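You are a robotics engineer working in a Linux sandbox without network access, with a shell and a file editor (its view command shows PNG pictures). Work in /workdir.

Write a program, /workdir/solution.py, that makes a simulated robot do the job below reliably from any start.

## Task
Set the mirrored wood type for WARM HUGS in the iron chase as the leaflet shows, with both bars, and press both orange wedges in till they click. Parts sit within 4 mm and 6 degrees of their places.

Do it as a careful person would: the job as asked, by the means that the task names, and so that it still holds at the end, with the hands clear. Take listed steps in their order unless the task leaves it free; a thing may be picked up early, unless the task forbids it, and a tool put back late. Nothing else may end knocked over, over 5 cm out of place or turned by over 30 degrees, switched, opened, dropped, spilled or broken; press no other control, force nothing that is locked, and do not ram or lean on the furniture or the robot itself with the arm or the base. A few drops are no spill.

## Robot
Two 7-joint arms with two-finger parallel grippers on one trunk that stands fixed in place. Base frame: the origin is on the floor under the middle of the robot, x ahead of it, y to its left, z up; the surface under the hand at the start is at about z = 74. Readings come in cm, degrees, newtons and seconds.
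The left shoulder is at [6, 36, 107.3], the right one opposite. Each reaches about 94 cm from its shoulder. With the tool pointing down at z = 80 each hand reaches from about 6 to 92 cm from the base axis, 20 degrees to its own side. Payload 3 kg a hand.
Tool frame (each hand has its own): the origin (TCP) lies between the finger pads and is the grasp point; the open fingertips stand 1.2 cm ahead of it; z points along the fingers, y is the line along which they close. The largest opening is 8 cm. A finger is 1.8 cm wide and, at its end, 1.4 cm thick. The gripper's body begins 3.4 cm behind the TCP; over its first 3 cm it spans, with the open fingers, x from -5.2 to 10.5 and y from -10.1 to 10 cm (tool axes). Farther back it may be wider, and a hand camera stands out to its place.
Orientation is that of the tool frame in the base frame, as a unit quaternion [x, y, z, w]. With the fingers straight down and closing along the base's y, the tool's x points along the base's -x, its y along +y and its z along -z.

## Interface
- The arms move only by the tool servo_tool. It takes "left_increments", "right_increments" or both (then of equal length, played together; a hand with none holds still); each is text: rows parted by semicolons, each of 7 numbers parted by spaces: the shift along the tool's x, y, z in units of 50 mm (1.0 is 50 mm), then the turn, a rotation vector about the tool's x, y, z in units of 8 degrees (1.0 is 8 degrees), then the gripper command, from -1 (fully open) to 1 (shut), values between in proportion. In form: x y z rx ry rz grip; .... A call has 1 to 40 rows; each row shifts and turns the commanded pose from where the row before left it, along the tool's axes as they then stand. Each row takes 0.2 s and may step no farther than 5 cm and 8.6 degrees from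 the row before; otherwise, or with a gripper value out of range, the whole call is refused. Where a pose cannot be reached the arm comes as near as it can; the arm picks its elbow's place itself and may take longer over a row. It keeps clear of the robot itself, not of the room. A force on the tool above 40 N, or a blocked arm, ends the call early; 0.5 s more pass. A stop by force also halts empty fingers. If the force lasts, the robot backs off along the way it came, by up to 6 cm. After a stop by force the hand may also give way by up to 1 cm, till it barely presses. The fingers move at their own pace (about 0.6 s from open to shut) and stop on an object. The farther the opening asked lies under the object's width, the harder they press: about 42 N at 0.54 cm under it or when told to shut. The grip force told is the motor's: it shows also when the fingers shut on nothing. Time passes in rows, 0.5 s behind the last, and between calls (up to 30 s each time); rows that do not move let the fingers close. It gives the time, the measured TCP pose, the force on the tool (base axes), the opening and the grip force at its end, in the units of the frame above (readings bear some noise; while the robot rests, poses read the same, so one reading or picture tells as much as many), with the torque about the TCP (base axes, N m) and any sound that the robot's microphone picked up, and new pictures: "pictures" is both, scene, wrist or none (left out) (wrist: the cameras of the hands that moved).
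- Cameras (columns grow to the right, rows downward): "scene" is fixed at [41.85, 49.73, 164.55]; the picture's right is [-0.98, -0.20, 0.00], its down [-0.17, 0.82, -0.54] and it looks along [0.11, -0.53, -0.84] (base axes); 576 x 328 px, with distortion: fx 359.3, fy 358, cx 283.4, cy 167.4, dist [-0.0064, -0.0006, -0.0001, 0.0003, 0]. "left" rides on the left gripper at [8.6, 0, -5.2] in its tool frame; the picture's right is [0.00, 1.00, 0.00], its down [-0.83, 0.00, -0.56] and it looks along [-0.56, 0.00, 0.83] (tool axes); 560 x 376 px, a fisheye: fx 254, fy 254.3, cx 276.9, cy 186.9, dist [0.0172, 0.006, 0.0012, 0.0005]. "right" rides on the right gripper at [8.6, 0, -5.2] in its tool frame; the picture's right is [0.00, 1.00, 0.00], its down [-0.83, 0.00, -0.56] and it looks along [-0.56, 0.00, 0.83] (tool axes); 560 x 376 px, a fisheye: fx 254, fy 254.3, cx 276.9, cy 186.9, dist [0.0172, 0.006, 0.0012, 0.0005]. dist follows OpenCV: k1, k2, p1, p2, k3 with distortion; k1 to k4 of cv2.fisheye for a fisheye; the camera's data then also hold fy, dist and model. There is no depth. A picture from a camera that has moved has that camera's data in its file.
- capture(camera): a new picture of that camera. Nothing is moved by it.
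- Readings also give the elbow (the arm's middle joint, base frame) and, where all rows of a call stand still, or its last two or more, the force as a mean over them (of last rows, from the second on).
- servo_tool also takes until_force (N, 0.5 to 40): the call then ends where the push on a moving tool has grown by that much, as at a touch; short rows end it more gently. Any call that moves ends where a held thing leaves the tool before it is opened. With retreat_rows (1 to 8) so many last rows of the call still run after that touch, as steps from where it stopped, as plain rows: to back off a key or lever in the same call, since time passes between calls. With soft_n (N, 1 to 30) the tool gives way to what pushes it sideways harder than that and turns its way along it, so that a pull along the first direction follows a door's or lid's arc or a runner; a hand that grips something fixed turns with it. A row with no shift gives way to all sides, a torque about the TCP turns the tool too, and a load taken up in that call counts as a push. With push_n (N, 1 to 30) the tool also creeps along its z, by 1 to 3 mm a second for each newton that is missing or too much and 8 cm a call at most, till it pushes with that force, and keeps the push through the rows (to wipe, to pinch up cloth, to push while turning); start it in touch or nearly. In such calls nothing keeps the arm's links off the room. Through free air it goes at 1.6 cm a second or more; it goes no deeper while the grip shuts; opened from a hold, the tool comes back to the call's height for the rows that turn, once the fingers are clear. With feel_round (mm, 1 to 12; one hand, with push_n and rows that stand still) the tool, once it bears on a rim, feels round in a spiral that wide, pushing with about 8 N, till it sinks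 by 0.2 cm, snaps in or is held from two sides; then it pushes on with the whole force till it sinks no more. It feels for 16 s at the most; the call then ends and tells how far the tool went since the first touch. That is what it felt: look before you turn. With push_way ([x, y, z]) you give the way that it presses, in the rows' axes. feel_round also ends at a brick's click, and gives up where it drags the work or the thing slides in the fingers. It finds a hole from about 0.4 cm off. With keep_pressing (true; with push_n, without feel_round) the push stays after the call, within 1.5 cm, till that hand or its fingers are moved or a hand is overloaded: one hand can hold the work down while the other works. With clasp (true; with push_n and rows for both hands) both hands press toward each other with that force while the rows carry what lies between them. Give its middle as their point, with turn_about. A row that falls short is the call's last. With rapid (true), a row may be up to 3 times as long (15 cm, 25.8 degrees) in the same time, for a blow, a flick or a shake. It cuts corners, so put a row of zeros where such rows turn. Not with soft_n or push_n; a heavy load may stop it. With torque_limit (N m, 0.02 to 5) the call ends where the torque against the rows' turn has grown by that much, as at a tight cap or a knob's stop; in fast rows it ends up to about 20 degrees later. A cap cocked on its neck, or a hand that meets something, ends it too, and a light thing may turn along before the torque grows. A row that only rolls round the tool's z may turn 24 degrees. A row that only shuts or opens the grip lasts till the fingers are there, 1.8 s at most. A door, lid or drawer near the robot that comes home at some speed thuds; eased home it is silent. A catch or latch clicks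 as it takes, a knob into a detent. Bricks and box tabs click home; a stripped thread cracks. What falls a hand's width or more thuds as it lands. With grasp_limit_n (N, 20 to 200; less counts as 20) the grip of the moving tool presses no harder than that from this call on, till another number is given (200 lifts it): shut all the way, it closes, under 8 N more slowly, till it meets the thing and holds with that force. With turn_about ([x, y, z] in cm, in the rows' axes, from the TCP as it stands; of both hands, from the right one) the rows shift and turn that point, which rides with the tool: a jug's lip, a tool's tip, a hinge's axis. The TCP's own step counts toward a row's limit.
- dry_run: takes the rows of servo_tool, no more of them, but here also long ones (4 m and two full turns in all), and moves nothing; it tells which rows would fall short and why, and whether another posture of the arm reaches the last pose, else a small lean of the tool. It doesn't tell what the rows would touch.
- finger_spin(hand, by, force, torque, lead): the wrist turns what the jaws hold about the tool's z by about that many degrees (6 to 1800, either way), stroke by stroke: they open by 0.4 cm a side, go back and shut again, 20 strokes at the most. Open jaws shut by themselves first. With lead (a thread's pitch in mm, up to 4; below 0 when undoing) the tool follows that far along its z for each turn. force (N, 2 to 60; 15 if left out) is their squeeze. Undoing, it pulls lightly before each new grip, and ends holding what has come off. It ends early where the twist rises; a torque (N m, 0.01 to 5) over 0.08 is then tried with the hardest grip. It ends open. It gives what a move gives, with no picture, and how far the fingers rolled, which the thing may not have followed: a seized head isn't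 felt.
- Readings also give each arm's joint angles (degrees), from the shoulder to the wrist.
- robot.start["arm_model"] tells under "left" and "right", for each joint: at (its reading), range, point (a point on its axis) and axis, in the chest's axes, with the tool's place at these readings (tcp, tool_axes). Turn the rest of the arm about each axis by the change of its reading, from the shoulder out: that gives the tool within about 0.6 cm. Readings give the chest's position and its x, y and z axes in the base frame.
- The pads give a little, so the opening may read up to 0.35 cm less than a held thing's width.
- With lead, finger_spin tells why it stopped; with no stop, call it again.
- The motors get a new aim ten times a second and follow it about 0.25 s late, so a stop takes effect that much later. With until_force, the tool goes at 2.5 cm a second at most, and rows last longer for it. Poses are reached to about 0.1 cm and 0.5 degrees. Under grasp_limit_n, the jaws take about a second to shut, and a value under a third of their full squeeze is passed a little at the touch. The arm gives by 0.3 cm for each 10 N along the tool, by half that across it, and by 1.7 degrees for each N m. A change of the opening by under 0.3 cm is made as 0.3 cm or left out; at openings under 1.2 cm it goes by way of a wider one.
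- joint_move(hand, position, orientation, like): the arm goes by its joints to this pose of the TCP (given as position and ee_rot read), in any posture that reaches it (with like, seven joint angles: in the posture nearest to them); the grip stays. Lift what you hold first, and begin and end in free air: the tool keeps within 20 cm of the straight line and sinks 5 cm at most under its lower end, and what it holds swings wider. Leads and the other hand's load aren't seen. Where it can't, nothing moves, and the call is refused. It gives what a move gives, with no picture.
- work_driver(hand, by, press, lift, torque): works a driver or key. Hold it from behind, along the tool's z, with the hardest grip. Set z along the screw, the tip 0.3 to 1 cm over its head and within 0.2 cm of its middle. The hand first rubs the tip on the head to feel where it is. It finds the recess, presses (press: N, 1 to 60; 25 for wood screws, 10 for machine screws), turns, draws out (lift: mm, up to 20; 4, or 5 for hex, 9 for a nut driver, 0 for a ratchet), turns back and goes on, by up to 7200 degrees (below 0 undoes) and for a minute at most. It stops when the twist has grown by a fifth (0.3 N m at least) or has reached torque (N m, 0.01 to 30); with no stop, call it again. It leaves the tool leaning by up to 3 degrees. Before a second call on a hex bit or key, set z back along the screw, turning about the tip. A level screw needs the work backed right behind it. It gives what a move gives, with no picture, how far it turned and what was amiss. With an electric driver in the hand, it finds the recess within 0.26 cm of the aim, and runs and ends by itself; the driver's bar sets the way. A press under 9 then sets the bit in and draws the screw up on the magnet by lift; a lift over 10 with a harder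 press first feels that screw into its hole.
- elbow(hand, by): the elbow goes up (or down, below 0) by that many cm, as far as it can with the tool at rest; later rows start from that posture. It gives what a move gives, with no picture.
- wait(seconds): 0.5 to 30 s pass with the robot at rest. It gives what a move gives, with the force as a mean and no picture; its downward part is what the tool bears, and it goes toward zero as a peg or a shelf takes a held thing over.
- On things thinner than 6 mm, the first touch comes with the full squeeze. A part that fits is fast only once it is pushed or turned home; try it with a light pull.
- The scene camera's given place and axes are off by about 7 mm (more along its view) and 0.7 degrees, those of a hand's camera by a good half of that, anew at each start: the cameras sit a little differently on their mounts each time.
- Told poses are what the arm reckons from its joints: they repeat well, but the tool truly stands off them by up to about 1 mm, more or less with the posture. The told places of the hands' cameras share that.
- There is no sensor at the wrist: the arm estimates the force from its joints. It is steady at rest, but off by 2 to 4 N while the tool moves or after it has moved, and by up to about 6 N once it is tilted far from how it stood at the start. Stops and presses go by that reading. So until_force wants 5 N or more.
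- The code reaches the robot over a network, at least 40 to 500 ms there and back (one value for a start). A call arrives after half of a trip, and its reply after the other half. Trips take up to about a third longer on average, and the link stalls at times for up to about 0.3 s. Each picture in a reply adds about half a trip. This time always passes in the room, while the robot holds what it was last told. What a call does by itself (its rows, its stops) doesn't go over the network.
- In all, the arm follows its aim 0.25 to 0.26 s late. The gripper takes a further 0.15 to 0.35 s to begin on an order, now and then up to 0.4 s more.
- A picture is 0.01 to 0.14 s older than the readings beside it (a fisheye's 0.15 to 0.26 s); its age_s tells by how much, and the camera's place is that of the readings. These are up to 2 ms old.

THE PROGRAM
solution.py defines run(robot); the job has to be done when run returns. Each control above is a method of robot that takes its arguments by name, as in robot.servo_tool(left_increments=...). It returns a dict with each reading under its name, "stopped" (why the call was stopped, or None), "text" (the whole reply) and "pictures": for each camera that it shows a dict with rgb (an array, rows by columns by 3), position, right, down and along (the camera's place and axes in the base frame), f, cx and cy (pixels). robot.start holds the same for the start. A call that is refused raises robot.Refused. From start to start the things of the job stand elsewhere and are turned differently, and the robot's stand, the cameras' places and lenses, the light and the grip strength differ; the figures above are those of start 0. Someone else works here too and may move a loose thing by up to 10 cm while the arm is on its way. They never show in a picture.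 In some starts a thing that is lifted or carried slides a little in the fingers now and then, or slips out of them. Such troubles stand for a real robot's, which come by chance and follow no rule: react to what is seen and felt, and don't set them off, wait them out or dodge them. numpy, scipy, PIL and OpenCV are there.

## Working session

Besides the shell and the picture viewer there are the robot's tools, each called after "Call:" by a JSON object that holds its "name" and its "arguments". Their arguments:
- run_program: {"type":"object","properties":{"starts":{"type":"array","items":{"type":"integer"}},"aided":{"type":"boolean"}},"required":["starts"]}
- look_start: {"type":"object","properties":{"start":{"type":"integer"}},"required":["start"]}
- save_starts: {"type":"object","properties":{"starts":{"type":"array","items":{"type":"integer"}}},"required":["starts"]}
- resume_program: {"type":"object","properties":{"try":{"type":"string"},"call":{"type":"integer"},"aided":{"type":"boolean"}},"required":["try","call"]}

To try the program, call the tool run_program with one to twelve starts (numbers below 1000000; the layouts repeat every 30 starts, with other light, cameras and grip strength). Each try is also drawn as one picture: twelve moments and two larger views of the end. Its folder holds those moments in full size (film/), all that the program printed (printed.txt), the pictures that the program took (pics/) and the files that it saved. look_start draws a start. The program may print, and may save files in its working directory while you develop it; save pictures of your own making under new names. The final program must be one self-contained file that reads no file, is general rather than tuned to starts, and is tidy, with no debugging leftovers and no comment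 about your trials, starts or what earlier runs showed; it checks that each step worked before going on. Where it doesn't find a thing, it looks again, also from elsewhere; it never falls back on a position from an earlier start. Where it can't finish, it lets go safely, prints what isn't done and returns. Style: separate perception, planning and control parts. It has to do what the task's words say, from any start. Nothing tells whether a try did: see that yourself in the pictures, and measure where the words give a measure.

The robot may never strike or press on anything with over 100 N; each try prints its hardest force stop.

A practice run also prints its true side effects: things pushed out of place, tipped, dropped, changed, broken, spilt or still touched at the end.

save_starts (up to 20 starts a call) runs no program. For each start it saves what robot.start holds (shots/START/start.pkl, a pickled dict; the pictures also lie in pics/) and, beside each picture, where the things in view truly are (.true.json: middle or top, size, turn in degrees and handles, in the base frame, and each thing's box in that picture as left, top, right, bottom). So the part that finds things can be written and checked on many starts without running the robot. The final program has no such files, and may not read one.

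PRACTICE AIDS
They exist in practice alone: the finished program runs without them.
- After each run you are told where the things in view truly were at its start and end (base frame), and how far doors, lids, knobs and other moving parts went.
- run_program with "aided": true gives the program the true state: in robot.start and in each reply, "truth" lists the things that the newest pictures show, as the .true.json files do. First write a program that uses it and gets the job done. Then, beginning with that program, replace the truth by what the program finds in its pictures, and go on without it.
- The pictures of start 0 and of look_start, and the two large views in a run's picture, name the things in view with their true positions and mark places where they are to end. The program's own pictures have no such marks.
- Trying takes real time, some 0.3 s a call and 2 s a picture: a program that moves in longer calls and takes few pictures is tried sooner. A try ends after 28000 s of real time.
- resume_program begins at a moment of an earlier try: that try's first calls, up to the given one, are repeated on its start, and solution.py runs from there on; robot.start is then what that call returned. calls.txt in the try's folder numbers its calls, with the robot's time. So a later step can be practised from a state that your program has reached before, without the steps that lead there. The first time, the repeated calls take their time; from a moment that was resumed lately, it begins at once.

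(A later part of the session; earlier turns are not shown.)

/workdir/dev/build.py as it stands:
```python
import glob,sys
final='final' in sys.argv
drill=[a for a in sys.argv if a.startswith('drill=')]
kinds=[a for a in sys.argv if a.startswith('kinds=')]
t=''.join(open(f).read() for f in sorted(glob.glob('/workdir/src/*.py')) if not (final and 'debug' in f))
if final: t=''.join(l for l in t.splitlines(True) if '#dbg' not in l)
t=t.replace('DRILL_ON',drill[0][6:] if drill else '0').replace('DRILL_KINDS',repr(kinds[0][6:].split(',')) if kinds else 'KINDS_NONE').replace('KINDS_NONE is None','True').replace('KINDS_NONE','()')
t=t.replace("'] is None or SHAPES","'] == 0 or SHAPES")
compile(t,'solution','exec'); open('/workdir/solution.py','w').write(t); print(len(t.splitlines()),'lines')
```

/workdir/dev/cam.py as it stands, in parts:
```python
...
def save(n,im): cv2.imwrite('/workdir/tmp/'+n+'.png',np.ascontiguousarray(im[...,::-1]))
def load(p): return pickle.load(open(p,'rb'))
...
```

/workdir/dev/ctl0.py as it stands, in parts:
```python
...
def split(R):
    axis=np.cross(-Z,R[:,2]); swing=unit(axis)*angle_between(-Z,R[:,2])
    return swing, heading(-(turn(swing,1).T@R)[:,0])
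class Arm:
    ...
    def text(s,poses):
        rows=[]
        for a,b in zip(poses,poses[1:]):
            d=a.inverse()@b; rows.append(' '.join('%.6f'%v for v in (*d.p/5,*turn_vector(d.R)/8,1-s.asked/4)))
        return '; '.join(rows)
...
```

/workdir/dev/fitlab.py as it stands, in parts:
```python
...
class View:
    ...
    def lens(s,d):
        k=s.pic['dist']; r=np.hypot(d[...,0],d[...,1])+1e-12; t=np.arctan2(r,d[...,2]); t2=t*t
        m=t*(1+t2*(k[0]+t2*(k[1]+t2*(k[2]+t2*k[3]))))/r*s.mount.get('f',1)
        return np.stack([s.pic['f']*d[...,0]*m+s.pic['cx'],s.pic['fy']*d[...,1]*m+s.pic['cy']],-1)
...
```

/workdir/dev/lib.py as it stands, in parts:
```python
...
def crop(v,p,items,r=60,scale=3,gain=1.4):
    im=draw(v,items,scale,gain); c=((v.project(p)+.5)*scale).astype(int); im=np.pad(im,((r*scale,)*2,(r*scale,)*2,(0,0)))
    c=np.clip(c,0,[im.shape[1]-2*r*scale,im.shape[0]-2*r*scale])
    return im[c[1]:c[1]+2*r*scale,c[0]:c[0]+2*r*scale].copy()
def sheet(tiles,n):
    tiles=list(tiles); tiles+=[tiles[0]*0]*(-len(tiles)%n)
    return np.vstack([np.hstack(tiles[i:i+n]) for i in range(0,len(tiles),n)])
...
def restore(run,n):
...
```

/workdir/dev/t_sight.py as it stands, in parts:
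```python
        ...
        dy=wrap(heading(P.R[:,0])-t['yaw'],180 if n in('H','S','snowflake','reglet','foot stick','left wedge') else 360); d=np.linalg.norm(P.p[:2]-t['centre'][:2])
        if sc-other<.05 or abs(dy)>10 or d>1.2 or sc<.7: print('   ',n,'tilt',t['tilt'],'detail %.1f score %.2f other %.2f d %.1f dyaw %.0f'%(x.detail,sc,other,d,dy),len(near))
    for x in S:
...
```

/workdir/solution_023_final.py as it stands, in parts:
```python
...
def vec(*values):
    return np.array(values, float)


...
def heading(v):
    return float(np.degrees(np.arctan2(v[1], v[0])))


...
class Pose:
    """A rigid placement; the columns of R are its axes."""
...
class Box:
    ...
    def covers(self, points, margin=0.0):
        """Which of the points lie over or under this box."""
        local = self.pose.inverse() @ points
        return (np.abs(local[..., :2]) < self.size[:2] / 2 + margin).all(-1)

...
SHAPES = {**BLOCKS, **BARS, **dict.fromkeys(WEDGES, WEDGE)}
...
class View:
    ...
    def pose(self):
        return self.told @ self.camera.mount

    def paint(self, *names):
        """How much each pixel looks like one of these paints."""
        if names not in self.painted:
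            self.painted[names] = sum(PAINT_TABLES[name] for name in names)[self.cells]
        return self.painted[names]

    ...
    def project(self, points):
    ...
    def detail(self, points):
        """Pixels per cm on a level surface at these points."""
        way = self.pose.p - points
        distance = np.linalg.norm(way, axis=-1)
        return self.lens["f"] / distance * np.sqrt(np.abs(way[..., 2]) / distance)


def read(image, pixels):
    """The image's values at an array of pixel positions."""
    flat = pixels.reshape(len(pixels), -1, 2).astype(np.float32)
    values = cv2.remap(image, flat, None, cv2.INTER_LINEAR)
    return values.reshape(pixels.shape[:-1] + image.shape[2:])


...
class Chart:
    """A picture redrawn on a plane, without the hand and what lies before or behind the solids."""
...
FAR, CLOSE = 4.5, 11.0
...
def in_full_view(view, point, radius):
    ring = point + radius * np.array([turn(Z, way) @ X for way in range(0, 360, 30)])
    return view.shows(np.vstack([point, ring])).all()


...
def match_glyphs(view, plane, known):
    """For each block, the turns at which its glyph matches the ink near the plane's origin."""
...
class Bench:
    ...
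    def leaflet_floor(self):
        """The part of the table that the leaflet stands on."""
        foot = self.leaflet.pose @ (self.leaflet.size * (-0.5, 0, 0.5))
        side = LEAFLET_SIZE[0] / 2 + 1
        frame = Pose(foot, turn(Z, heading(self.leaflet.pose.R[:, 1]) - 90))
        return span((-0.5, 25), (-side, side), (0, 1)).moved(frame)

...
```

```bash
cd /workdir && cat src/45_debug.py; ls dev
```

```text
import pickle, sys, time
LOG = {"n": 0, "clock": 0, "truth": []}
np.set_printoptions(suppress=True, linewidth=250, precision=2)
TRUE_NAMES = {'heart': 'heart block', 'snowflake': 'snowflake block', 'fir': 'fir block', 'reglet': 'brown reglet bar', 'foot stick': 'blue foot stick', 'left wedge': 'orange quoin wedge', 'right wedge': 'orange quoin wedge', **{c: f'letter {c.lower()} block' for c in 'MRAWSGUH'}}
def note(*a):
    def f(v):
        if isinstance(v, (float, np.floating)): return '%.2f' % v
        if isinstance(v, tuple): return '(' + ' '.join(f(x) for x in v) + ')'
        return str(v)
    with open('log.txt', 'a') as o: o.write('%6.1f ' % LOG['clock'] + ' '.join(f(v) for v in a) + '\n')
def log_reply(arm, reply, part, options):
    LOG['clock'] = reply['clock']
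    if reply.get('truth'): LOG['truth'] = reply['truth']
    note('   .', arm.side[0], part[-1].p, arm.pose.p - part[-1].p, '%.1f' % misturn(arm.pose.R, part[-1].R), 'F', arm.force,  'w', arm.opening, 'J', '%d/%d/%d' % tuple(reply[arm.side + '_joint angles'][:3]), 'E', '%d/%d' % tuple(reply[arm.side + '_elbow'][1:]), options.get('until_force', ''), (reply['stopped'] or '')[:110], reply.get('heard') or '', [l[:150] for l in reply['text'].split('\n') if 'short' in l] or '')
def log_view(arm, picture, reply):
    LOG['n'] += 1; m = arm.camera.mount
    pickle.dump((picture, arm.pose.p, arm.pose.R, reply.get('truth'), arm.opening, (m.p, m.R), LOG.get('state') and LOG['state']()), open('v%03d_%s.pkl' % (LOG['n'], arm.side), 'wb'))
    note('view', LOG['n'], arm.side)
def true_of(name, p):
    found = [t for t in LOG['truth'] if t['name'] == TRUE_NAMES[name]]
    return min(found, key=lambda t: np.linalg.norm(p - t['centre'])) if found else None
def versus(name, pose):
    t = true_of(name, pose.p)
    if not t: return ''
    lift = 0.1 if name in BLOCKS else 0
    return 'vs truth %s yaw %.1f tilt %.0f/%d' % (pose.p + lift * Z - t['centre'], wrap(heading(pose.R[:, 0]) - t['yaw'], 360 / min(2, len(SHAPES[name].twins))), angle_between(pose.R[:, 2], Z), t['tilt'])
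def log_bench(job):
    bench = job.bench
    def state():
        box = lambda b: (b.pose.p, b.pose.R, b.size)
        return dict(table=box(bench.table), board=box(bench.board), leaflet=box(bench.leaflet), chase=(bench.chase.p, bench.chase.R), form={n: (p.p, p.R) for n, p in bench.form.items()}, hand=bench.in_hand, held=job.held and (job.held.p, job.held.R),
                    loose=[(s.name, [n for n in SHAPES if SHAPES[n] is s.shape][0], s.pose.p, s.pose.R, s.score, s.detail) for s in bench.sightings])
    LOG['state'] = state
    note('BENCH', bench.board.pose.p, bench.board.size, bench.chase.p, [(s.name, round(float(s.score), 2)) for s in bench.sightings])
def log_sighting(name, s):
    if s is None: return note('SIGHT', name, 'none')
    score, pose = s.guesses[SHAPES[name]][0]
    note('SIGHT', name, score, s.detail, pose.p, heading(pose.R[:, 0]), angle_between(pose.R[:, 2], Z), versus(name, pose), [round(float(g[0]), 2) for gs in s.guesses.values() for g in gs][:5])
def log_hold(job, name, score, held):
    note('HOLD', name, score, held.p - job.held.p, turn_vector(held.R @ job.held.R.T), versus(name, job.arm.pose @ held))
def log_setting(bench, name, score, pose):
    local = SHAPES[name].twin_near(bench.chase.inverse() @ pose, PLACES[name].R)
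    note('SET', name, score, local.p - PLACES[name].p, turn_vector(local.R @ PLACES[name].R.T), versus(name, pose))


DRILL = {'on': DRILL_ON, 'plan': None}
def drill(job, name):
    """Dev only: lets a part fall over the chase to practise the recovery."""
    arm, bench = job.arm, job.bench
    if not DRILL['on']: return
    if DRILL['plan'] is None:
        rng = DRILL['rng'] = np.random.default_rng(int(arm.robot.start['pictures']['left']['rgb'].astype(int).sum()) + DRILL['on'])
        DRILL['plan'] = [rng.choice(list(FIRST_ROW)[1:]), *rng.choice(list(SECOND_ROW), 2, replace=False), rng.choice(WEDGES)] + ['reglet', 'foot stick']
        DRILL['plan'] = [str(n) for n in DRILL['plan'] if DRILL_KINDS is None or SHAPES[str(n)].kind in DRILL_KINDS]
        DRILL['plan'] += [n for n in DRILL['plan'] if n not in BLOCKS]
    if name not in DRILL['plan']: return
    DRILL['plan'].remove(name); rng = DRILL['rng']
    shift = vec(rng.uniform(-4, 0.3), rng.uniform(-2, 2), 0) * (rng.random() < 0.7)
    arm.move(Pose(arm.aim.p + shift, turn(Y, rng.uniform(-12, 12)) @ turn(Z, rng.uniform(-6, 6) * bool(shift.any())) @ arm.aim.R))
    width, arm.held_width = arm.held_width, None
    arm.grip(width + 0.7); arm.grip(width - 0.8)
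    arm.look()
    t = true_of(name, arm.pose.p)
    note('DROP', name, shift, t and (np.round(t['centre'] - bench.chase @ PLACES[name].p, 1), t['yaw'], t['tilt']))
    raise Setback('DRILL')
base.py
build.py
cam.py
collect.py
ctl0.py
e1.py
ed.py
ends.py
fitlab.py
lg.sh
lib.py
lint.py
mkglyphs.py
sum.py
t_a.py
t_avg.py
t_bar.py
t_bar2.py
t_board.py
t_cal.py
t_cal2.py
t_chase.py
t_colour.py
t_drag.py
t_false.py
t_fix.py
t_glyph.py
t_hold.py
t_lost.py
t_near.py
t_paint.py
t_part.py
t_plan.py
t_poly.py
t_reg.py
t_show.py
t_sight.py
t_sym.py
t_sym2.py
t_sym3.py
t_sym4.py
t_sym5.py
t_tri.py
t_two.py
t_w.py
t_wv.py
t_x.py
```

```bash
cd /workdir && cat > dev/strip.py <<'E'
import sys,glob
from PIL import Image,ImageDraw,ImageEnhance
run=sys.argv[1]; ids=sys.argv[2:]
W,H=500,375
S=Image.new('RGB',(3*W,((len(ids)+2)//3)*H))
for i,n in enumerate(ids):
    f=glob.glob(f'runs/{run}/pics/{n}_*.png')[0]
    im=ImageEnhance.Brightness(Image.open(f).convert('RGB').crop((120,20,440,260)).resize((W,H),Image.LANCZOS)).enhance(1.3)
    ImageDraw.Draw(im).text((4,4),f.split('/')[-1],fill='yellow'); S.paste(im,(i%3*W,i//3*H))
S.save('tmp/a.png')
E
python dev/strip.py 024_start99 361 366 373 382 393 402 && cp tmp/a.png tmp/b.png; python dev/strip.py 024_start100 382 391 396 403 412 594; sed -n '335,385p' runs/024_start99/calls.txt | cut -c1-60 | paste - - - ; cat runs/024_start99/pics/382_right.json
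```

```text
335 540.6 s servo_tool	336 541.9 s servo_tool	337 542.7 s servo_tool
338 544.2 s servo_tool	339 547.1 s joint_move	340 547.2 s dry_run
341 549.8 s servo_tool	342 550.7 s servo_tool	343 551.1 s dry_run
344 552.5 s servo_tool	345 554.3 s servo_tool	346 556.3 s servo_tool
347 557.5 s servo_tool	348 558.3 s servo_tool	349 558.6 s dry_run
350 560.5 s servo_tool	351 563.3 s servo_tool	352 564.5 s servo_tool
353 566.2 s servo_tool	354 566.3 s dry_run	355 569.0 s servo_tool
356 569.8 s servo_tool	357 571.2 s dry_run	358 573.0 s servo_tool
359 574.8 s servo_tool	360 576.1 s servo_tool	361 577.3 s servo_tool
362 582.1 s servo_tool	363 583.0 s servo_tool	364 584.1 s servo_tool
365 585.6 s servo_tool	366 586.4 s servo_tool	367 587.3 s servo_tool
368 588.8 s servo_tool	369 589.6 s servo_tool	370 590.6 s servo_tool
371 592.4 s servo_tool	372 593.4 s servo_tool	373 594.5 s servo_tool
374 595.3 s servo_tool	375 596.4 s servo_tool	376 598.0 s servo_tool
377 598.8 s servo_tool	378 599.6 s servo_tool	379 601.3 s servo_tool
380 602.1 s servo_tool	381 603.0 s servo_tool	382 604.5 s servo_tool
383 605.3 s servo_tool	384 606.3 s servo_tool	385 607.1 s servo_tool
{"position": [59.3, -2.01, 87.48], "right": [-1.0, -0.0005, 0.005], "down": [0.0024, 0.8154, 0.5788], "along": [-0.0043, 0.5788, -0.8154], "f": 254.0, "cx": 276.9, "cy": 186.9, "fy": 254.3, "dist": [0.0172, 0.006, 0.0012, 0.0005], "model": "fisheye", "age_s": 0.183}
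```

View /workdir/tmp/b.png

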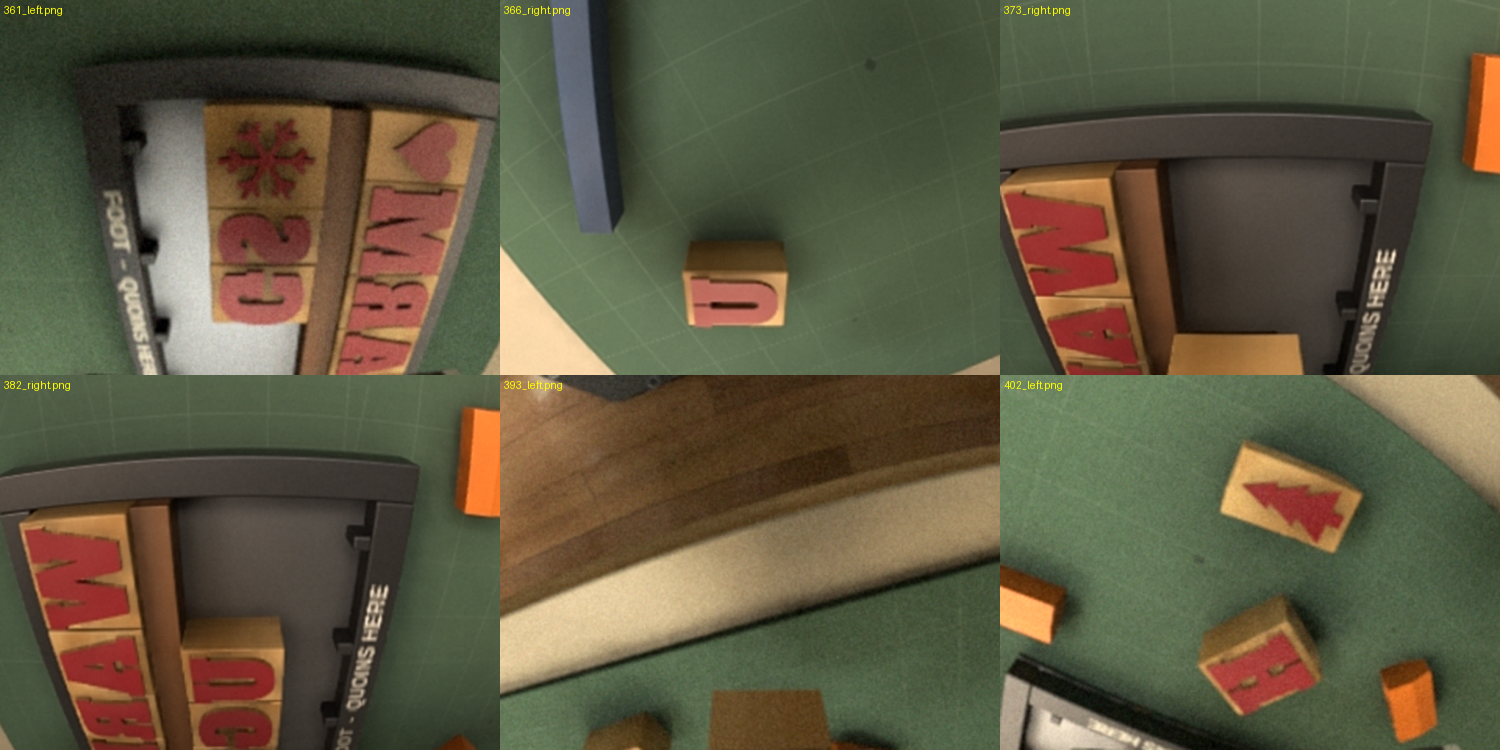

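View /workdir/tmp/a.png

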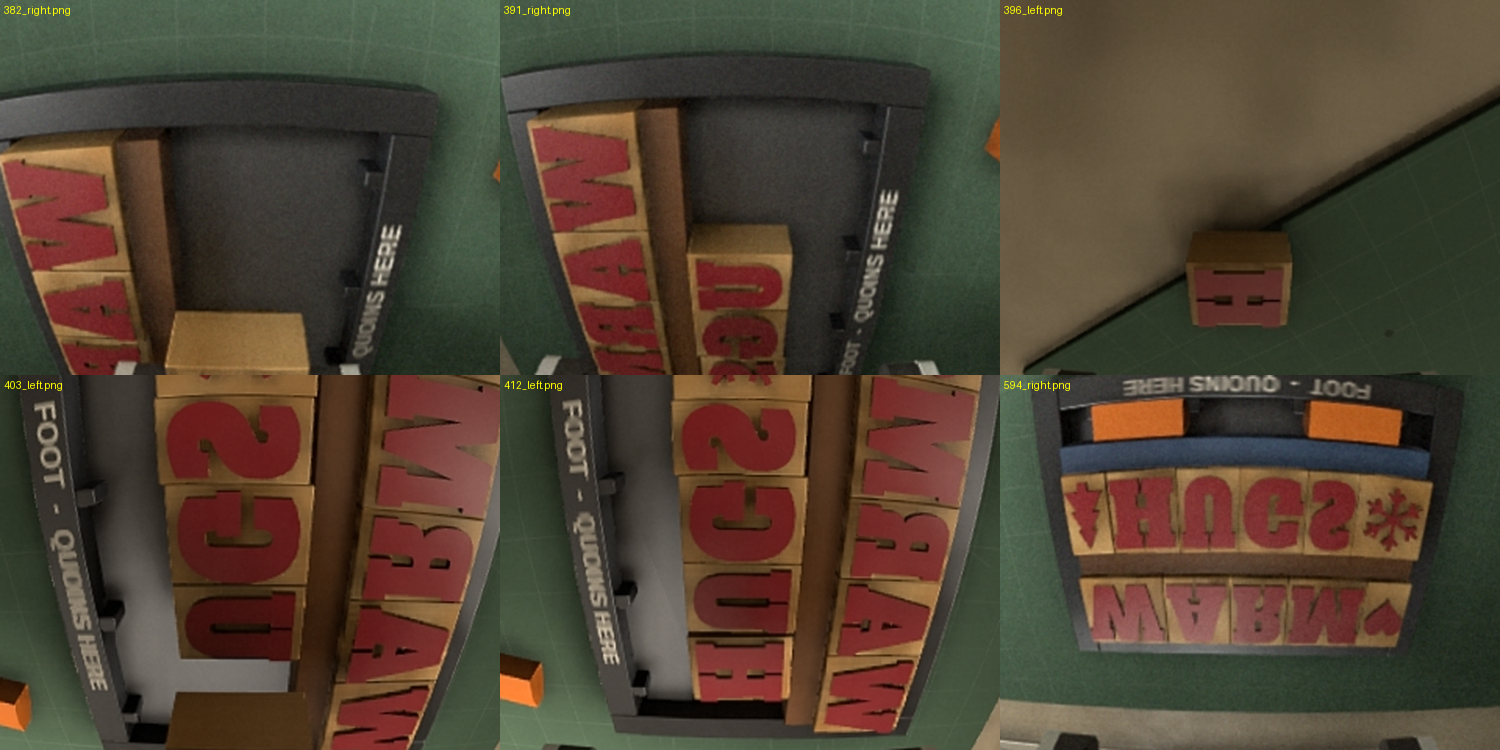

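```bash
cd /workdir && sed -i 's/crop((120,20,440,260))/crop((80,40,480,340))/' dev/strip.py && python dev/strip.py 024_start99 382 387 393 402 409 420 432 442 452; sed -n '370,440p' runs/024_start99/calls.txt | cut -c1-60 | paste - - - - ; for n in 382_right 387_left 393_left 402_left 409_left 420_left; do python -c "
import json;d=json.load(open('runs/024_start99/pics/$n.json'));print('$n',d['position'],d['along'])"; done
```

```text
370 590.6 s servo_tool	371 592.4 s servo_tool	372 593.4 s servo_tool	373 594.5 s servo_tool
374 595.3 s servo_tool	375 596.4 s servo_tool	376 598.0 s servo_tool	377 598.8 s servo_tool
378 599.6 s servo_tool	379 601.3 s servo_tool	380 602.1 s servo_tool	381 603.0 s servo_tool
382 604.5 s servo_tool	383 605.3 s servo_tool	384 606.3 s servo_tool	385 607.1 s servo_tool
386 608.2 s servo_tool	387 609.8 s servo_tool	388 610.6 s servo_tool	389 611.5 s servo_tool
390 613.0 s servo_tool	391 613.8 s servo_tool	392 614.6 s servo_tool	393 616.2 s servo_tool
394 617.0 s servo_tool	395 617.8 s servo_tool	396 618.1 s dry_run	397 620.9 s servo_tool
398 624.0 s servo_tool	399 625.2 s servo_tool	400 626.9 s servo_tool	401 627.0 s dry_run
402 627.1 s dry_run	403 628.9 s servo_tool	404 629.8 s servo_tool	405 630.6 s dry_run
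406 632.4 s servo_tool	407 634.3 s servo_tool	408 636.0 s servo_tool	409 637.3 s servo_tool
410 639.9 s servo_tool	411 640.7 s servo_tool	412 641.9 s servo_tool	413 643.5 s servo_tool
414 644.3 s servo_tool	415 645.1 s servo_tool	416 646.8 s servo_tool	417 647.6 s servo_tool
418 648.6 s servo_tool	419 650.2 s servo_tool	420 651.1 s servo_tool	421 652.2 s servo_tool
422 653.0 s servo_tool	423 654.1 s servo_tool	424 655.5 s servo_tool	425 656.3 s servo_tool
426 657.1 s servo_tool	427 658.7 s servo_tool	428 659.5 s servo_tool	429 660.4 s servo_tool
430 662.0 s servo_tool	431 662.8 s servo_tool	432 663.9 s servo_tool	433 664.7 s servo_tool
434 666.0 s servo_tool	435 667.6 s servo_tool	436 668.4 s servo_tool	437 669.2 s servo_tool
438 670.8 s servo_tool	439 671.6 s servo_tool	440 672.5 s servo_tool	
382_right [59.3, -2.01, 87.48] [-0.0043, 0.5788, -0.8154]
387_left [31.07, 15.31, 87.25] [0.536, -0.1655, -0.8279]
393_left [31.33, 15.41, 86.07] [0.5343, -0.1705, -0.8279]
402_left [40.23, 3.74, 87.19] [0.4863, 0.2782, -0.8283]
409_left [59.09, 12.64, 86.01] [0.0029, -0.5655, -0.8248]
420_left [59.13, 12.87, 85.98] [0.0052, -0.5658, -0.8245]
```

View /workdir/tmp/a.png

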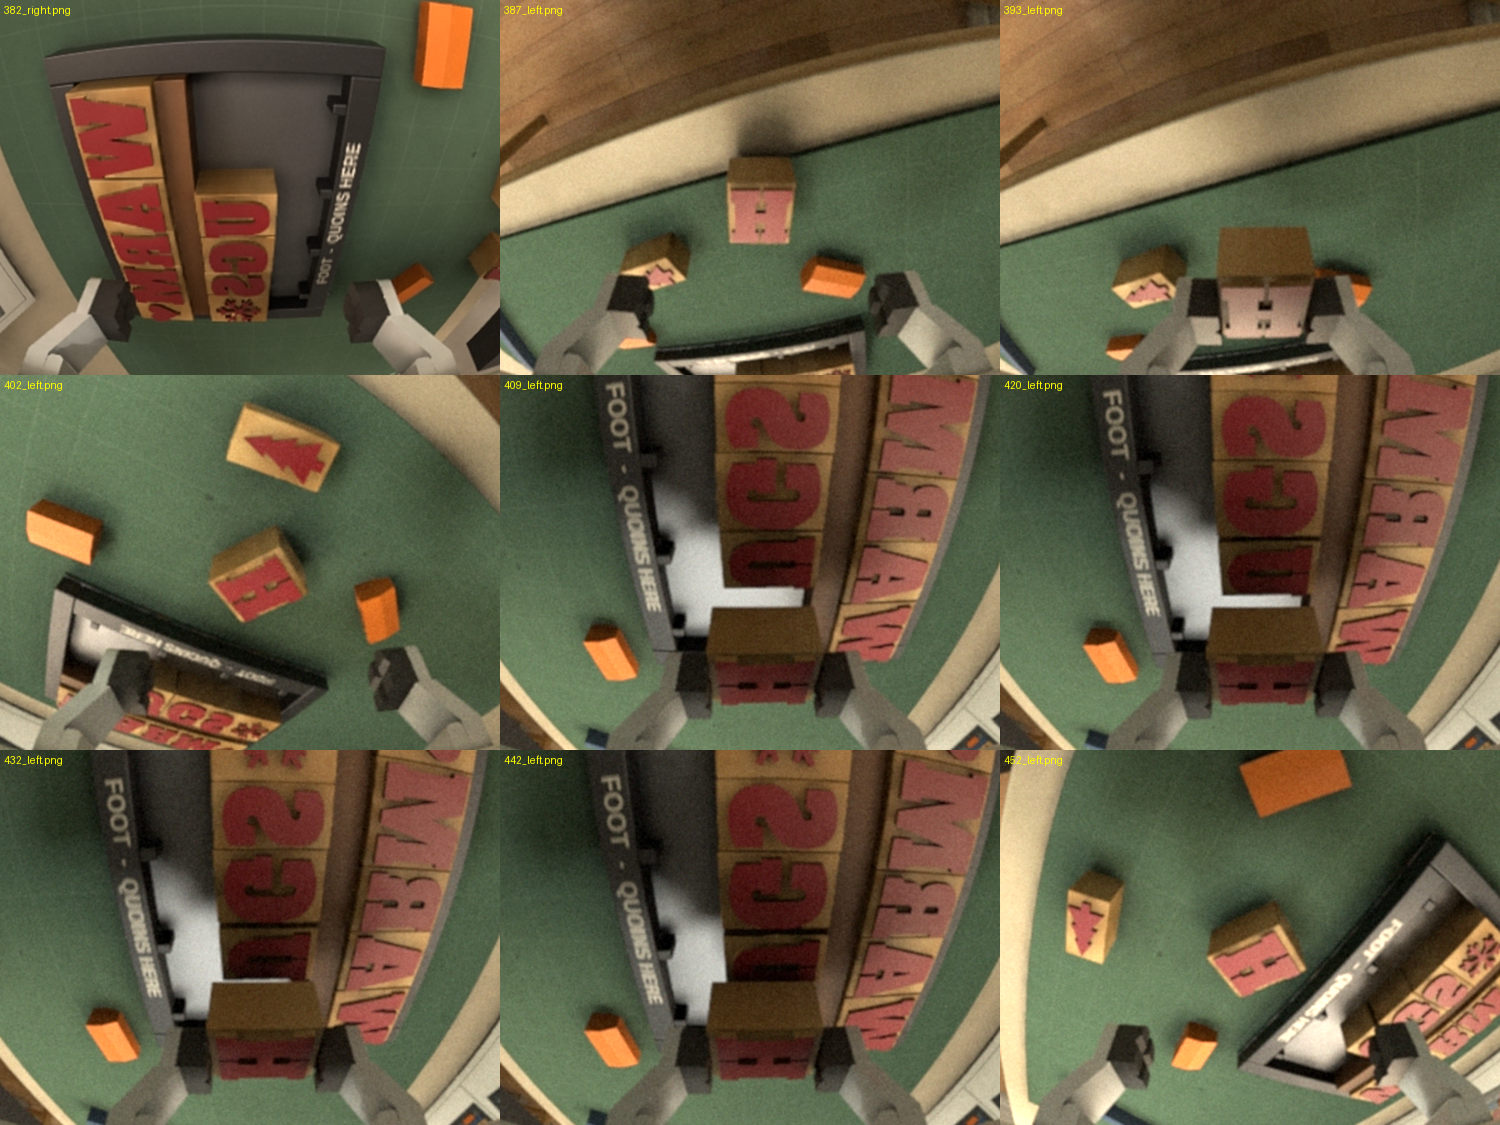

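```bash
cd /workdir && python dev/build.py
```

```text
2321 lines
```

Call:
{"name": "run_program", "arguments": {"starts": [99,100,102], "aided": true}}

```text
start 99: the program ran to its end; ended at 1733 s after 1294 calls; force stops 0; side effects: none; picture: runs/025_start99/film.png
truly, at the start (base frame, cm): letter w block middle [71.2, 3.1, 75.8], turned -142.0 degrees; letter a block middle [71.0, 17.0, 75.8], turned -27.0 degrees; letter r block middle [48.2, -6.8, 75.8], turned -128.0 degrees; letter m block middle [38.8, 21.5, 75.8], turned -158.0 degrees; heart block middle [71.8, 25.2, 75.8], turned -60.0 degrees; brown reglet bar middle [46.6, 41.8, 75.4], turned 29.0 degrees; fir block middle [42.1, 5.7, 75.8], turned -171.0 degrees; letter h block middle [39.5, 12.8, 75.8], turned 72.0 degrees; letter u block middle [61.2, -19.0, 75.8], turned 154.0 degrees; letter g block middle [65.9, 27.9, 75.8], turned 7.0 degrees; letter s block middle [68.6, -23.6, 75.8], turned 93.0 degrees; snowflake block middle [58.2, 36.4, 75.8], turned -128.0 degrees; blue foot stick middle [50.0, -18.7, 75.4], turned -27.0 degrees; orange quoin wedge middle [46.9, 15.5, 75.3], turned 52.0 degrees; orange quoin wedge middle [50.6, -1.4, 75.3], turned -84.0 degrees; letterpress leaflet middle [88.2, -1.2, 87.3], turned -89.0 degrees
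truly, at the end (base frame, cm): letter w block middle [64.1, 2.4, 76.2], turned -90.0 degrees; letter a block middle [64.1, 5.9, 76.2], turned -90.0 degrees; letter r block middle [64.1, 8.7, 76.2], turned -90.0 degrees; letter m block middle [64.1, 11.8, 76.2], turned -90.0 degrees; heart block middle [64.1, 14.7, 76.2], turned -90.0 degrees; brown reglet bar middle [61.7, 8.1, 75.8], turned -90.0 degrees; fir block middle [42.1, 5.7, 75.8], turned -171.0 degrees; letter h block middle [39.5, 12.8, 75.8], turned 72.0 degrees; letter u block middle [61.2, -19.0, 75.8], turned 154.0 degrees; letter g block middle [65.9, 27.9, 75.8], turned 7.0 degrees; letter s block middle [68.6, -23.6, 75.8], turned 93.0 degrees; snowflake block middle [59.2, 14.1, 76.2], turned -88.0 degrees; blue foot stick middle [50.0, -18.7, 75.4], turned -27.0 degrees; orange quoin wedge middle [46.9, 15.5, 75.3], turned 53.0 degrees; orange quoin wedge middle [50.6, -1.4, 75.3], turned -84.0 degrees
S: the S is not to be seen
S: the S is not to be seen
S: the S is not to be seen
S: the S is not to be seen
S: the S is not to be seen
S: the S is not to be seen
S: the S is not to be seen
S: the S is not to be seen
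S: the S is not to be seen
S: the S is not to be seen
S: the S is not to be seen
S: the S is not to be seen
S: the S is not to be seen
S: the S is not to be seen
Stopped: the S could not be set
Not done: the S is not set; the G is not set; the U is not set; the H is not set; the fir is not set; the foot stick is not set; the left wedge is not set; the right wedge is not set; the wedges have not both clicked

start 100: the program ran to its end; ended at 895 s after 529 calls; force stops 0; side effects: none; picture: runs/025_start100/film.png
truly, at the start (base frame, cm): letter w block middle [64.8, -17.8, 75.8], turned -128.0 degrees; letter a block middle [67.7, 31.6, 75.8], turned -109.0 degrees; letter r block middle [37.5, -18.5, 75.6], turned 178.0 degrees; letter m block middle [60.2, 34.7, 75.6], turned -55.0 degrees; heart block middle [71.5, 9.3, 75.8], turned 172.0 degrees; brown reglet bar middle [51.2, 12.1, 75.4], turned -171.0 degrees; fir block middle [58.9, -34.2, 75.8], turned -141.0 degrees; letter h block middle [53.4, 33.4, 75.8], turned -124.0 degrees; letter u block middle [70.6, 1.8, 75.8], turned 112.0 degrees; letter g block middle [74.7, 31.6, 75.5], turned -102.0 degrees; letter s block middle [74.4, -26.8, 75.6], turned 71.0 degrees; snowflake block middle [45.4, 25.0, 75.8], turned 132.0 degrees; blue foot stick middle [49.6, -33.8, 75.4], turned -97.0 degrees; orange quoin wedge middle [47.8, -8.8, 75.3], turned 168.0 degrees; orange quoin wedge middle [50.0, -19.7, 75.3], turned 84.0 degrees; green project board middle [55.8, -2.0, 74.3], turned -90.0 degrees
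truly, at the end (base frame, cm): letter w block middle [64.2, -7.6, 76.2], turned -90.0 degrees; letter a block middle [64.2, -4.0, 76.2], turned -90.0 degrees; letter r block middle [64.2, -1.2, 76.2], turned -90.0 degrees; letter m block middle [64.2, 1.9, 76.2], turned -90.0 degrees; heart block middle [64.2, 4.8, 76.2], turned -90.0 degrees; brown reglet bar middle [61.8, -1.8, 75.8], turned -90.0 degrees; fir block middle [59.4, -8.5, 76.2], turned -90.0 degrees; letter h block middle [59.4, -6.1, 76.2], turned -90.0 degrees; letter u block middle [59.4, -3.4, 76.2], turned -90.0 degrees; letter g block middle [59.4, -0.8, 76.2], turned -90.0 degrees; letter s block middle [59.4, 1.6, 76.2], turned -90.0 degrees; snowflake block middle [59.4, 4.3, 76.2], turned -90.0 degrees; blue foot stick middle [57.0, -2.0, 75.8], turned -90.0 degrees; orange quoin wedge middle [55.5, 2.3, 76.0], turned 91.0 degrees; orange quoin wedge middle [55.5, -6.1, 76.0], turned 90.0 degrees
The form is set and locked.

start 102: the program ran to its end; ended at 860 s after 553 calls; force stops 0; side effects: none; picture: runs/025_start102/film.png
truly, at the start (base frame, cm): letter w block middle [66.1, 1.7, 75.8], turned 59.0 degrees; letter a block middle [63.5, 17.5, 75.8], turned -179.0 degrees; letter r block middle [33.5, -20.4, 75.8], turned -28.0 degrees; letter m block middle [50.1, 25.5, 75.8], turned 152.0 degrees; heart block middle [67.3, 22.7, 75.8], turned 166.0 degrees; brown reglet bar middle [41.7, 14.4, 75.4], turned -88.0 degrees; fir block middle [41.8, -29.3, 75.8], turned 38.0 degrees; letter h block middle [53.3, 16.7, 75.8], turned 127.0 degrees; letter u block middle [69.4, -24.9, 75.5], turned 153.0 degrees; letter g block middle [66.7,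 -8.6, 75.8], turned 106.0 degrees; letter s block middle [65.7, -19.1, 75.8], turned 124.0 degrees; snowflake block middle [67.8, 38.0, 75.8], turned 5.0 degrees; blue foot stick middle [47.7, -18.0, 75.4], turned 5.0 degrees; orange quoin wedge middle [32.7, 16.3, 75.1], turned 50.0 degrees; orange quoin wedge middle [49.4, -26.0, 75.3], turned -110.0 degrees; iron chase middle [55.3, 3.0, 75.4], turned -90.0 degrees
truly, at the end (base frame, cm): letter w block middle [59.2, -2.6, 76.2], turned -90.0 degrees; letter a block middle [59.2, 0.9, 76.2], turned -90.0 degrees; letter r block middle [59.2, 3.7, 76.2], turned -90.0 degrees; letter m block middle [59.2, 6.8, 76.2], turned -90.0 degrees; heart block middle [59.2, 9.7, 76.2], turned -90.0 degrees; brown reglet bar middle [56.8, 3.1, 75.8], turned -90.0 degrees; fir block middle [54.4, -3.6, 76.2], turned -90.0 degrees; letter h block middle [54.4, -1.1, 76.2], turned -90.0 degrees; letter u block middle [54.4, 1.6, 76.2], turned -90.0 degrees; letter g block middle [54.4, 4.2, 76.2], turned -90.0 degrees; letter s block middle [54.4, 6.6, 76.2], turned -90.0 degrees; snowflake block middle [54.4, 9.2, 76.2], turned -90.0 degrees; blue foot stick middle [52.0, 3.1, 75.8], turned 90.0 degrees; orange quoin wedge middle [50.5, -1.2, 76.0], turned 90.0 degrees; orange quoin wedge middle [50.5, 7.2, 76.0], turned 89.0 degrees
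W: stopped in row 3 (left hand): the held thing left the tool; the commanded pose is now the measured one
The form is set and locked.
```

```bash
cd /workdir && grep -v '   \. ' runs/025_start99/log.txt | grep -v ' view ' | cut -c1-220 | head -90; grep -n "view" runs/025_start99/log.txt | sed -n '1,200p' | awk '{print $(NF-2), $(NF-1), $NF}' | tail -5
```

```text
  49.1 calibrated left [60.25  7.87 74.9 ] 0.87 [-0.51 -0.09 -0.59] [-0.07 -0.35  0.1 ]
  74.8 calibrated right [60.33  8.03 74.9 ] 0.75 [ 0.13 -0.51 -0.82] [ 0.01  0.26 -0.06]
 100.7 BENCH [55.75  7.75 74.2 ] [35.  72.   0.6] [60.33  8.03 74.9 ] [('right wedge', 0.9), ('R', 0.86), ('foot stick', 0.58), ('fir', 0.9), ('H', 0.9), ('left wedge', 0.9), ('M', 0.88), ('reglet', 0.91), ('snowflake', 
 111.0 SIGHT heart 1.04 14.97 [71.79 25.02 75.55] -60.05 0.01 vs truth [-0.01 -0.18 -0.15] yaw -0.0 tilt 0/0 [1.04, 0.79, 0.76]
 111.0 PICK heart left set [71.79 25.02 77.  ] ([-0.   -0.01  0.  ] -60.05) 0.06
 119.8 HOLD heart 0.98 [-0.09  0.02 -0.  ] [ 0.08  0.21 -0.07] vs truth [-0.03 -0.22 -0.14] yaw -0.1 tilt 0/0
 119.8 chase [-0.07 -0.15  0.02] -0.04 0.86
 132.2 chase [-0.   -0.01 -0.03] -0.06 0.88
 132.2 SET heart 1.00 [-0.05 -0.05  0.01] [ 0.05 -0.04 -0.7 ] vs truth [-0.08 -0.08 -0.15] yaw -0.8 tilt 0/0
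 136.2 SIGHT M 0.94 14.90 [38.73 21.32 75.55] -157.68 0.02 vs truth [-0.07 -0.18 -0.15] yaw 0.3 tilt 0/0 [0.94]
 136.2 PICK M left set [38.73 21.32 77.  ] ([ 0.01 -0.01  0.  ] -157.68) 0.14
 147.4 HOLD M 0.82 [ 0.02  0.06 -0.11] [ 0.1  -0.93  0.24] vs truth [-0.06 -0.24 -0.07] yaw -0.5 tilt 1/0
 147.4 chase [-0.01  0.02  0.01] -0.24 0.80
 160.4 chase [-0.01 -0.02  0.01] -0.12 0.85
 160.4 SET M 0.86 [-0.04 -0.02  0.01] [ 0.1  -0.05 -1.12] vs truth [-0.08 -0.06 -0.13] yaw -0.2 tilt 0/0
 165.4 SIGHT R 0.98 14.90 [48.09 -6.94 75.55] -127.98 0.01 vs truth [-0.11 -0.14 -0.15] yaw 0.0 tilt 0/0 [0.98, 0.84]
 165.4 PICK R left set [48.09 -6.94 77.  ] ([-0.01  0.01  0.  ] -127.98) 1.46
 175.4 HOLD R 0.89 [-0.02  0.11  0.25] [ 0.15 -0.4   0.19] vs truth [-0.06 -0.2  -0.06] yaw -0.4 tilt 1/0
 175.4 chase [ 0.03  0.02 -0.01] -0.10 0.81
 187.9 chase [-0.01 -0.01 -0.01] -0.08 0.84
 187.9 SET R 0.92 [-0.06 -0.04  0.01] [ 0.12 -0.07 -0.73] vs truth [ 0.01 -0.17 -0.16] yaw -0.8 tilt 0/0
 191.8 SIGHT A 1.00 14.95 [70.98 16.86 75.55] -27.12 0.01 vs truth [-0.02 -0.14 -0.15] yaw -0.1 tilt 0/0 [1.0]
 191.8 PICK A left set [70.98 16.86 77.  ] ([-0.01 -0.01  0.  ] -27.12) 0.13
 201.3 HOLD A 0.95 [-0.08  0.07  0.3 ] [0.19 0.11 0.02] vs truth [-0.01 -0.18 -0.16] yaw 0.1 tilt 0/1
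 201.3 chase [-0.01  0.04 -0.  ] -0.07 0.85
 214.0 chase [-0.   -0.01 -0.01] -0.11 0.84
 214.0 SET A 0.98 [-0.01 -0.03  0.  ] [ 0.16 -0.08 -0.63] vs truth [-0.06 -0.13 -0.16] yaw -0.7 tilt 0/0
 217.7 SIGHT W 0.96 15.00 [71.1   2.93 75.55] -142.01 0.01 vs truth [-0.1  -0.17 -0.15] yaw -0.0 tilt 0/0 [0.96]
 217.7 PICK W left set [71.1   2.93 77.  ] ([-0.01  0.    0.  ] -142.01) 0.43
 227.1 HOLD W 0.88 [-0.05 -0.01 -0.01] [ 0.19  0.35 -0.13] vs truth [-0.08 -0.25 -0.03] yaw 0.2 tilt 0/0
 227.1 chase [-0.02 -0.07 -0.01] 0.24 0.91
 241.7 chase [ 0.04  0.07 -0.01] -0.03 0.82
 241.7 SET W 0.89 [-0.05 -0.01 -0.01] [ 0.14 -0.1   0.16] vs truth [-0.09 -0.11 -0.18] yaw 0.1 tilt 0/0
 246.8 SIGHT reglet 0.75 13.28 [46.71 41.76 75.35] 29.17 0.02 vs truth [ 0.11 -0.04 -0.05] yaw 0.2 tilt 0/0 [0.75, 0.52]
 251.4 TWO reglet 0.80 [46.62 41.7  75.37] vs truth [ 0.02 -0.1  -0.03] yaw 0.2 tilt 0/0
 251.4 PICK reglet left set [46.62 41.7  76.77] ([-0.01  0.    0.  ] 29.20) 0.24
 264.8 HOLD reglet 0.63 [-0.   -0.02  0.  ] [ 0.05  0.98 -0.28] vs truth [ 0.03 -0.11 -0.09] yaw 0.1 tilt 1/1
 264.8 chase [0.01 0.02 0.03] -0.08 0.83
 292.8 chase [-0.05 -0.01 -0.01] -0.01 0.75
 292.8 SET reglet 0.84 [0.02 0.04 0.01] [ 0.14 -0.12 -0.03] vs truth [-0.05 -0.15 -0.06] yaw -0.0 tilt 0/0
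 296.5 SIGHT snowflake 0.96 14.89 [58.23 36.3  75.55] -128.47 0.01 vs truth [ 0.03 -0.1  -0.15] yaw -0.5 tilt 0/0 [0.96, 0.94, 0.85, 0.84, 0.84]
 296.5 PICK snowflake left set [58.23 36.3  77.15] ([ 0.01 -0.01  0.  ] -128.47) 0.08
 310.6 HOLD snowflake 0.88 [-0.19 -0.02  0.02] [ 0.13  0.72 -0.25] vs truth [-0.05 -0.23 -0.2 ] yaw -0.3 tilt 0/0
 310.6 chase [ 0.08 -0.02  0.01] -0.20 0.90
 322.3 chase [-0.01 -0.03  0.01] -0.16 0.80
 322.3 SET snowflake 0.92 [-0.11 -0.07  0.01] [ 0.16 -0.06  1.38] vs truth [ 0.   -0.11 -0.15] yaw -0.8 tilt 0/0
 413.4 SETBACK S the S is not to be seen
 509.7 SETBACK S the S is not to be seen
 605.0 SETBACK S the S is not to be seen
 700.1 SETBACK S the S is not to be seen
 798.6 SETBACK S the S is not to be seen
 897.3 SETBACK S the S is not to be seen
 991.0 SETBACK S the S is not to be seen
1084.5 SETBACK S the S is not to be seen
1181.8 SIGHT S none
1255.5 SETBACK S the S is not to be seen
1350.1 SETBACK S the S is not to be seen
1448.3 SETBACK S the S is not to be seen
1544.7 SETBACK S the S is not to be seen
1636.2 SETBACK S the S is not to be seen
1727.2 SETBACK S the S is not to be seen
view 196 right
view 197 left
view 198 left
view 199 left
view 200 left
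```

View /workdir/runs/025_start99/film.png

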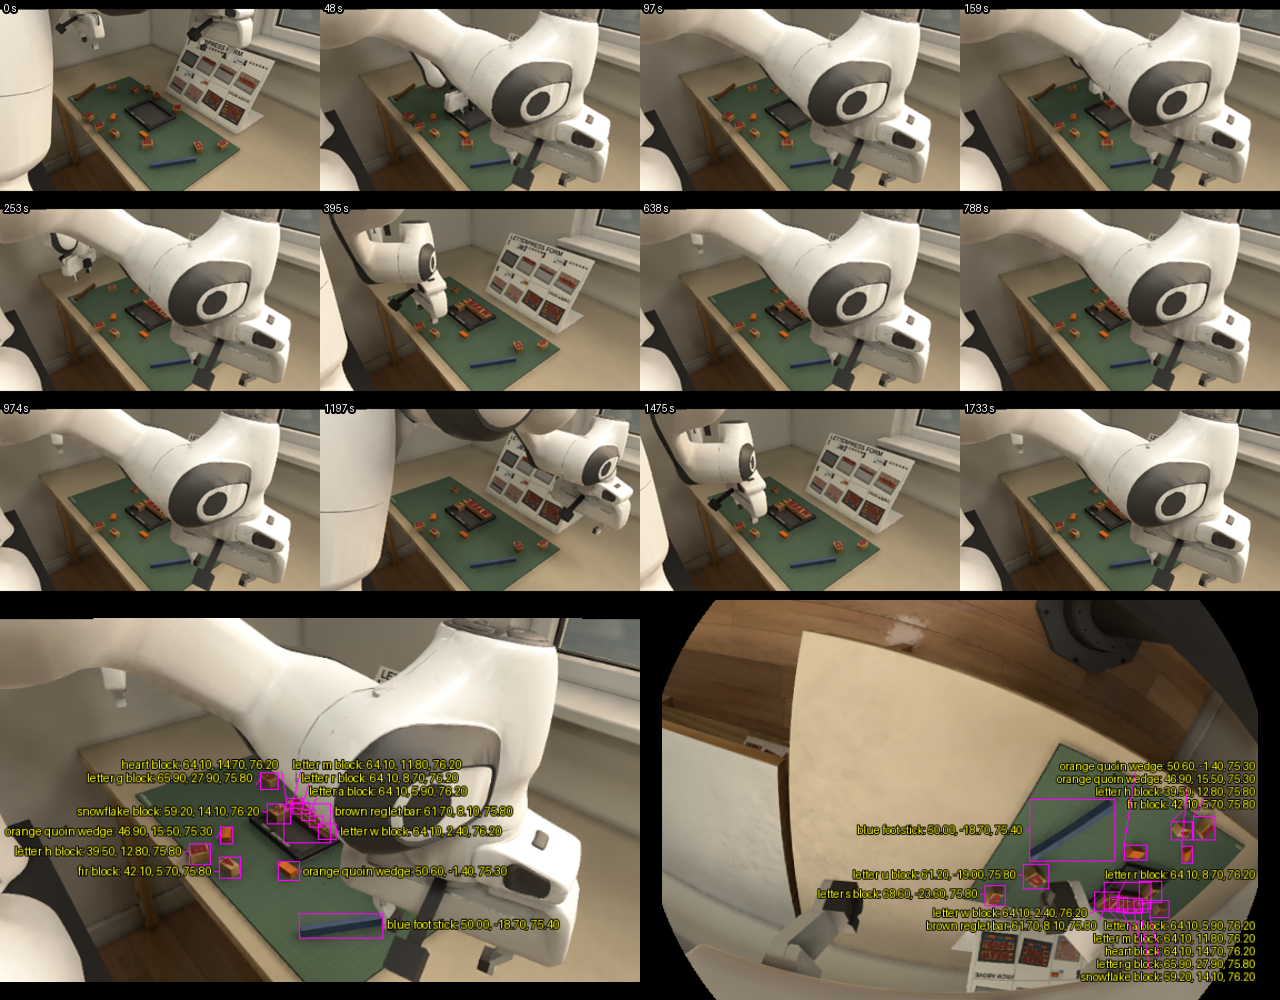

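```bash
cd /workdir && cat > dev/t_s99.py <<'E'
exec(open('/workdir/dev/lib.py').read())
run='025_start99'
v,B=restore(run,60)
print('leaflet',B.leaflet.pose.p,B.leaflet.pose.R, B.leaflet.size); f=B.leaflet_floor(); print('floor',f.pose.p,f.size,heading(f.pose.R[:,0]), f.covers(vec(68.6,-23.6,76)))
print('table',B.table.pose.p,B.table.size,'board',B.board.pose.p,B.board.size)
print([(s.name,s.pose.p,round(s.score,2)) for s in B.sightings])
E
python dev/t_s99.py; grep BENCH runs/025_start99/log.txt
```

```text
leaflet [91.12 -1.58 84.61] [[ 0.52  0.   -0.86]
 [ 0.    1.    0.  ]
 [ 0.86  0.    0.52]] [31. 42. 10.]
floor [91.1  -1.58 74.4 ] [25.5 44.   1. ] 0.0 False
table [63.    7.75 68.9 ] [ 56.5 102.   10. ] board [55.75  7.75 74.2 ] [35.  72.   0.6]
[('left wedge', array([46.92, 15.31, 75.2 ]), 0.87), ('fir', array([41.96,  5.65, 75.54]), 0.94), ('U', array([ 61.14, -19.14,  75.55]), 0.82), ('G', array([65.98, 27.74, 75.55]), 0.98), ('H', array([39.51, 12.69, 75.55]), 0.91), ('right wedge', array([50.58, -1.38, 75.2 ]), np.float64(0.94)), ('foot stick', array([ 48.98, -18.3 ,  75.35]), 0.68)]
 100.7 BENCH [55.75  7.75 74.2 ] [35.  72.   0.6] [60.33  8.03 74.9 ] [('right wedge', 0.9), ('R', 0.86), ('foot stick', 0.58), ('fir', 0.9), ('H', 0.9), ('left wedge', 0.9), ('M', 0.88), ('reglet', 0.91), ('snowflake', 0.85), ('A', 0.88), ('G', 0.87), ('heart', 0.86), ('W', 0.85)]
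```

```bash
cd /workdir && cat > dev/t_s99.py <<'E'
exec(open('/workdir/dev/lib.py').read())
run='025_start99'
_,B=restore(run,60)
S=vec(68.6,-23.6,76.9)
tiles=[]
for n in list(range(15,30))+list(range(46,100)):
    v,_=restore(run,n)
    if in_full_view(v,S,2.3) and v.detail(S)>FAR:
        side=glob.glob(f'runs/{run}/v{n:03d}*')[0][-9:-4]
        ch=Chart(v,Pose(S),4,3); 
        m=match_glyphs(v,Pose(S),[])
        print(n,side,'detail %.1f'%v.detail(S),'cast',v.camera.cast,'ink %.2f wood %.2f brown %.2f orange %.2f'%tuple(ch(v.paint(k)).mean() for k in('ink','wood','brown','orange')),[k for k in SHAPES if SHAPES[k] is m.shape],round(m.score,2), round(m.guesses.get(SHAPES['S'],[[0]])[0][0],2))
        c=v.project(S).astype(int); 
        if len(tiles)<18:
            for im in (v.lens['rgb'],np.repeat(np.clip(v.ink*400,0,255)[...,None],3,2).astype(np.uint8),(np.stack([v.paint('ink'),v.paint('wood'),v.paint('brown','orange')],-1)*255).astype(np.uint8)):
                im=np.pad(im,((30,30),(30,30),(0,0)))[c[1]:c[1]+60,c[0]:c[0]+60]; tiles.append(cv2.resize(im,None,fx=4,fy=4,interpolation=cv2.INTER_CUBIC))
save('a',sheet(tiles,6))
E
python dev/t_s99.py
```

```text
Traceback (most recent call last):
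  File "/workdir/dev/t_s99.py", line 17, in <module>
    save('a',sheet(tiles,6))
             ~~~~~^^^^^^^^^
  File "<string>", line 33, in sheet
IndexError: list index out of range
```

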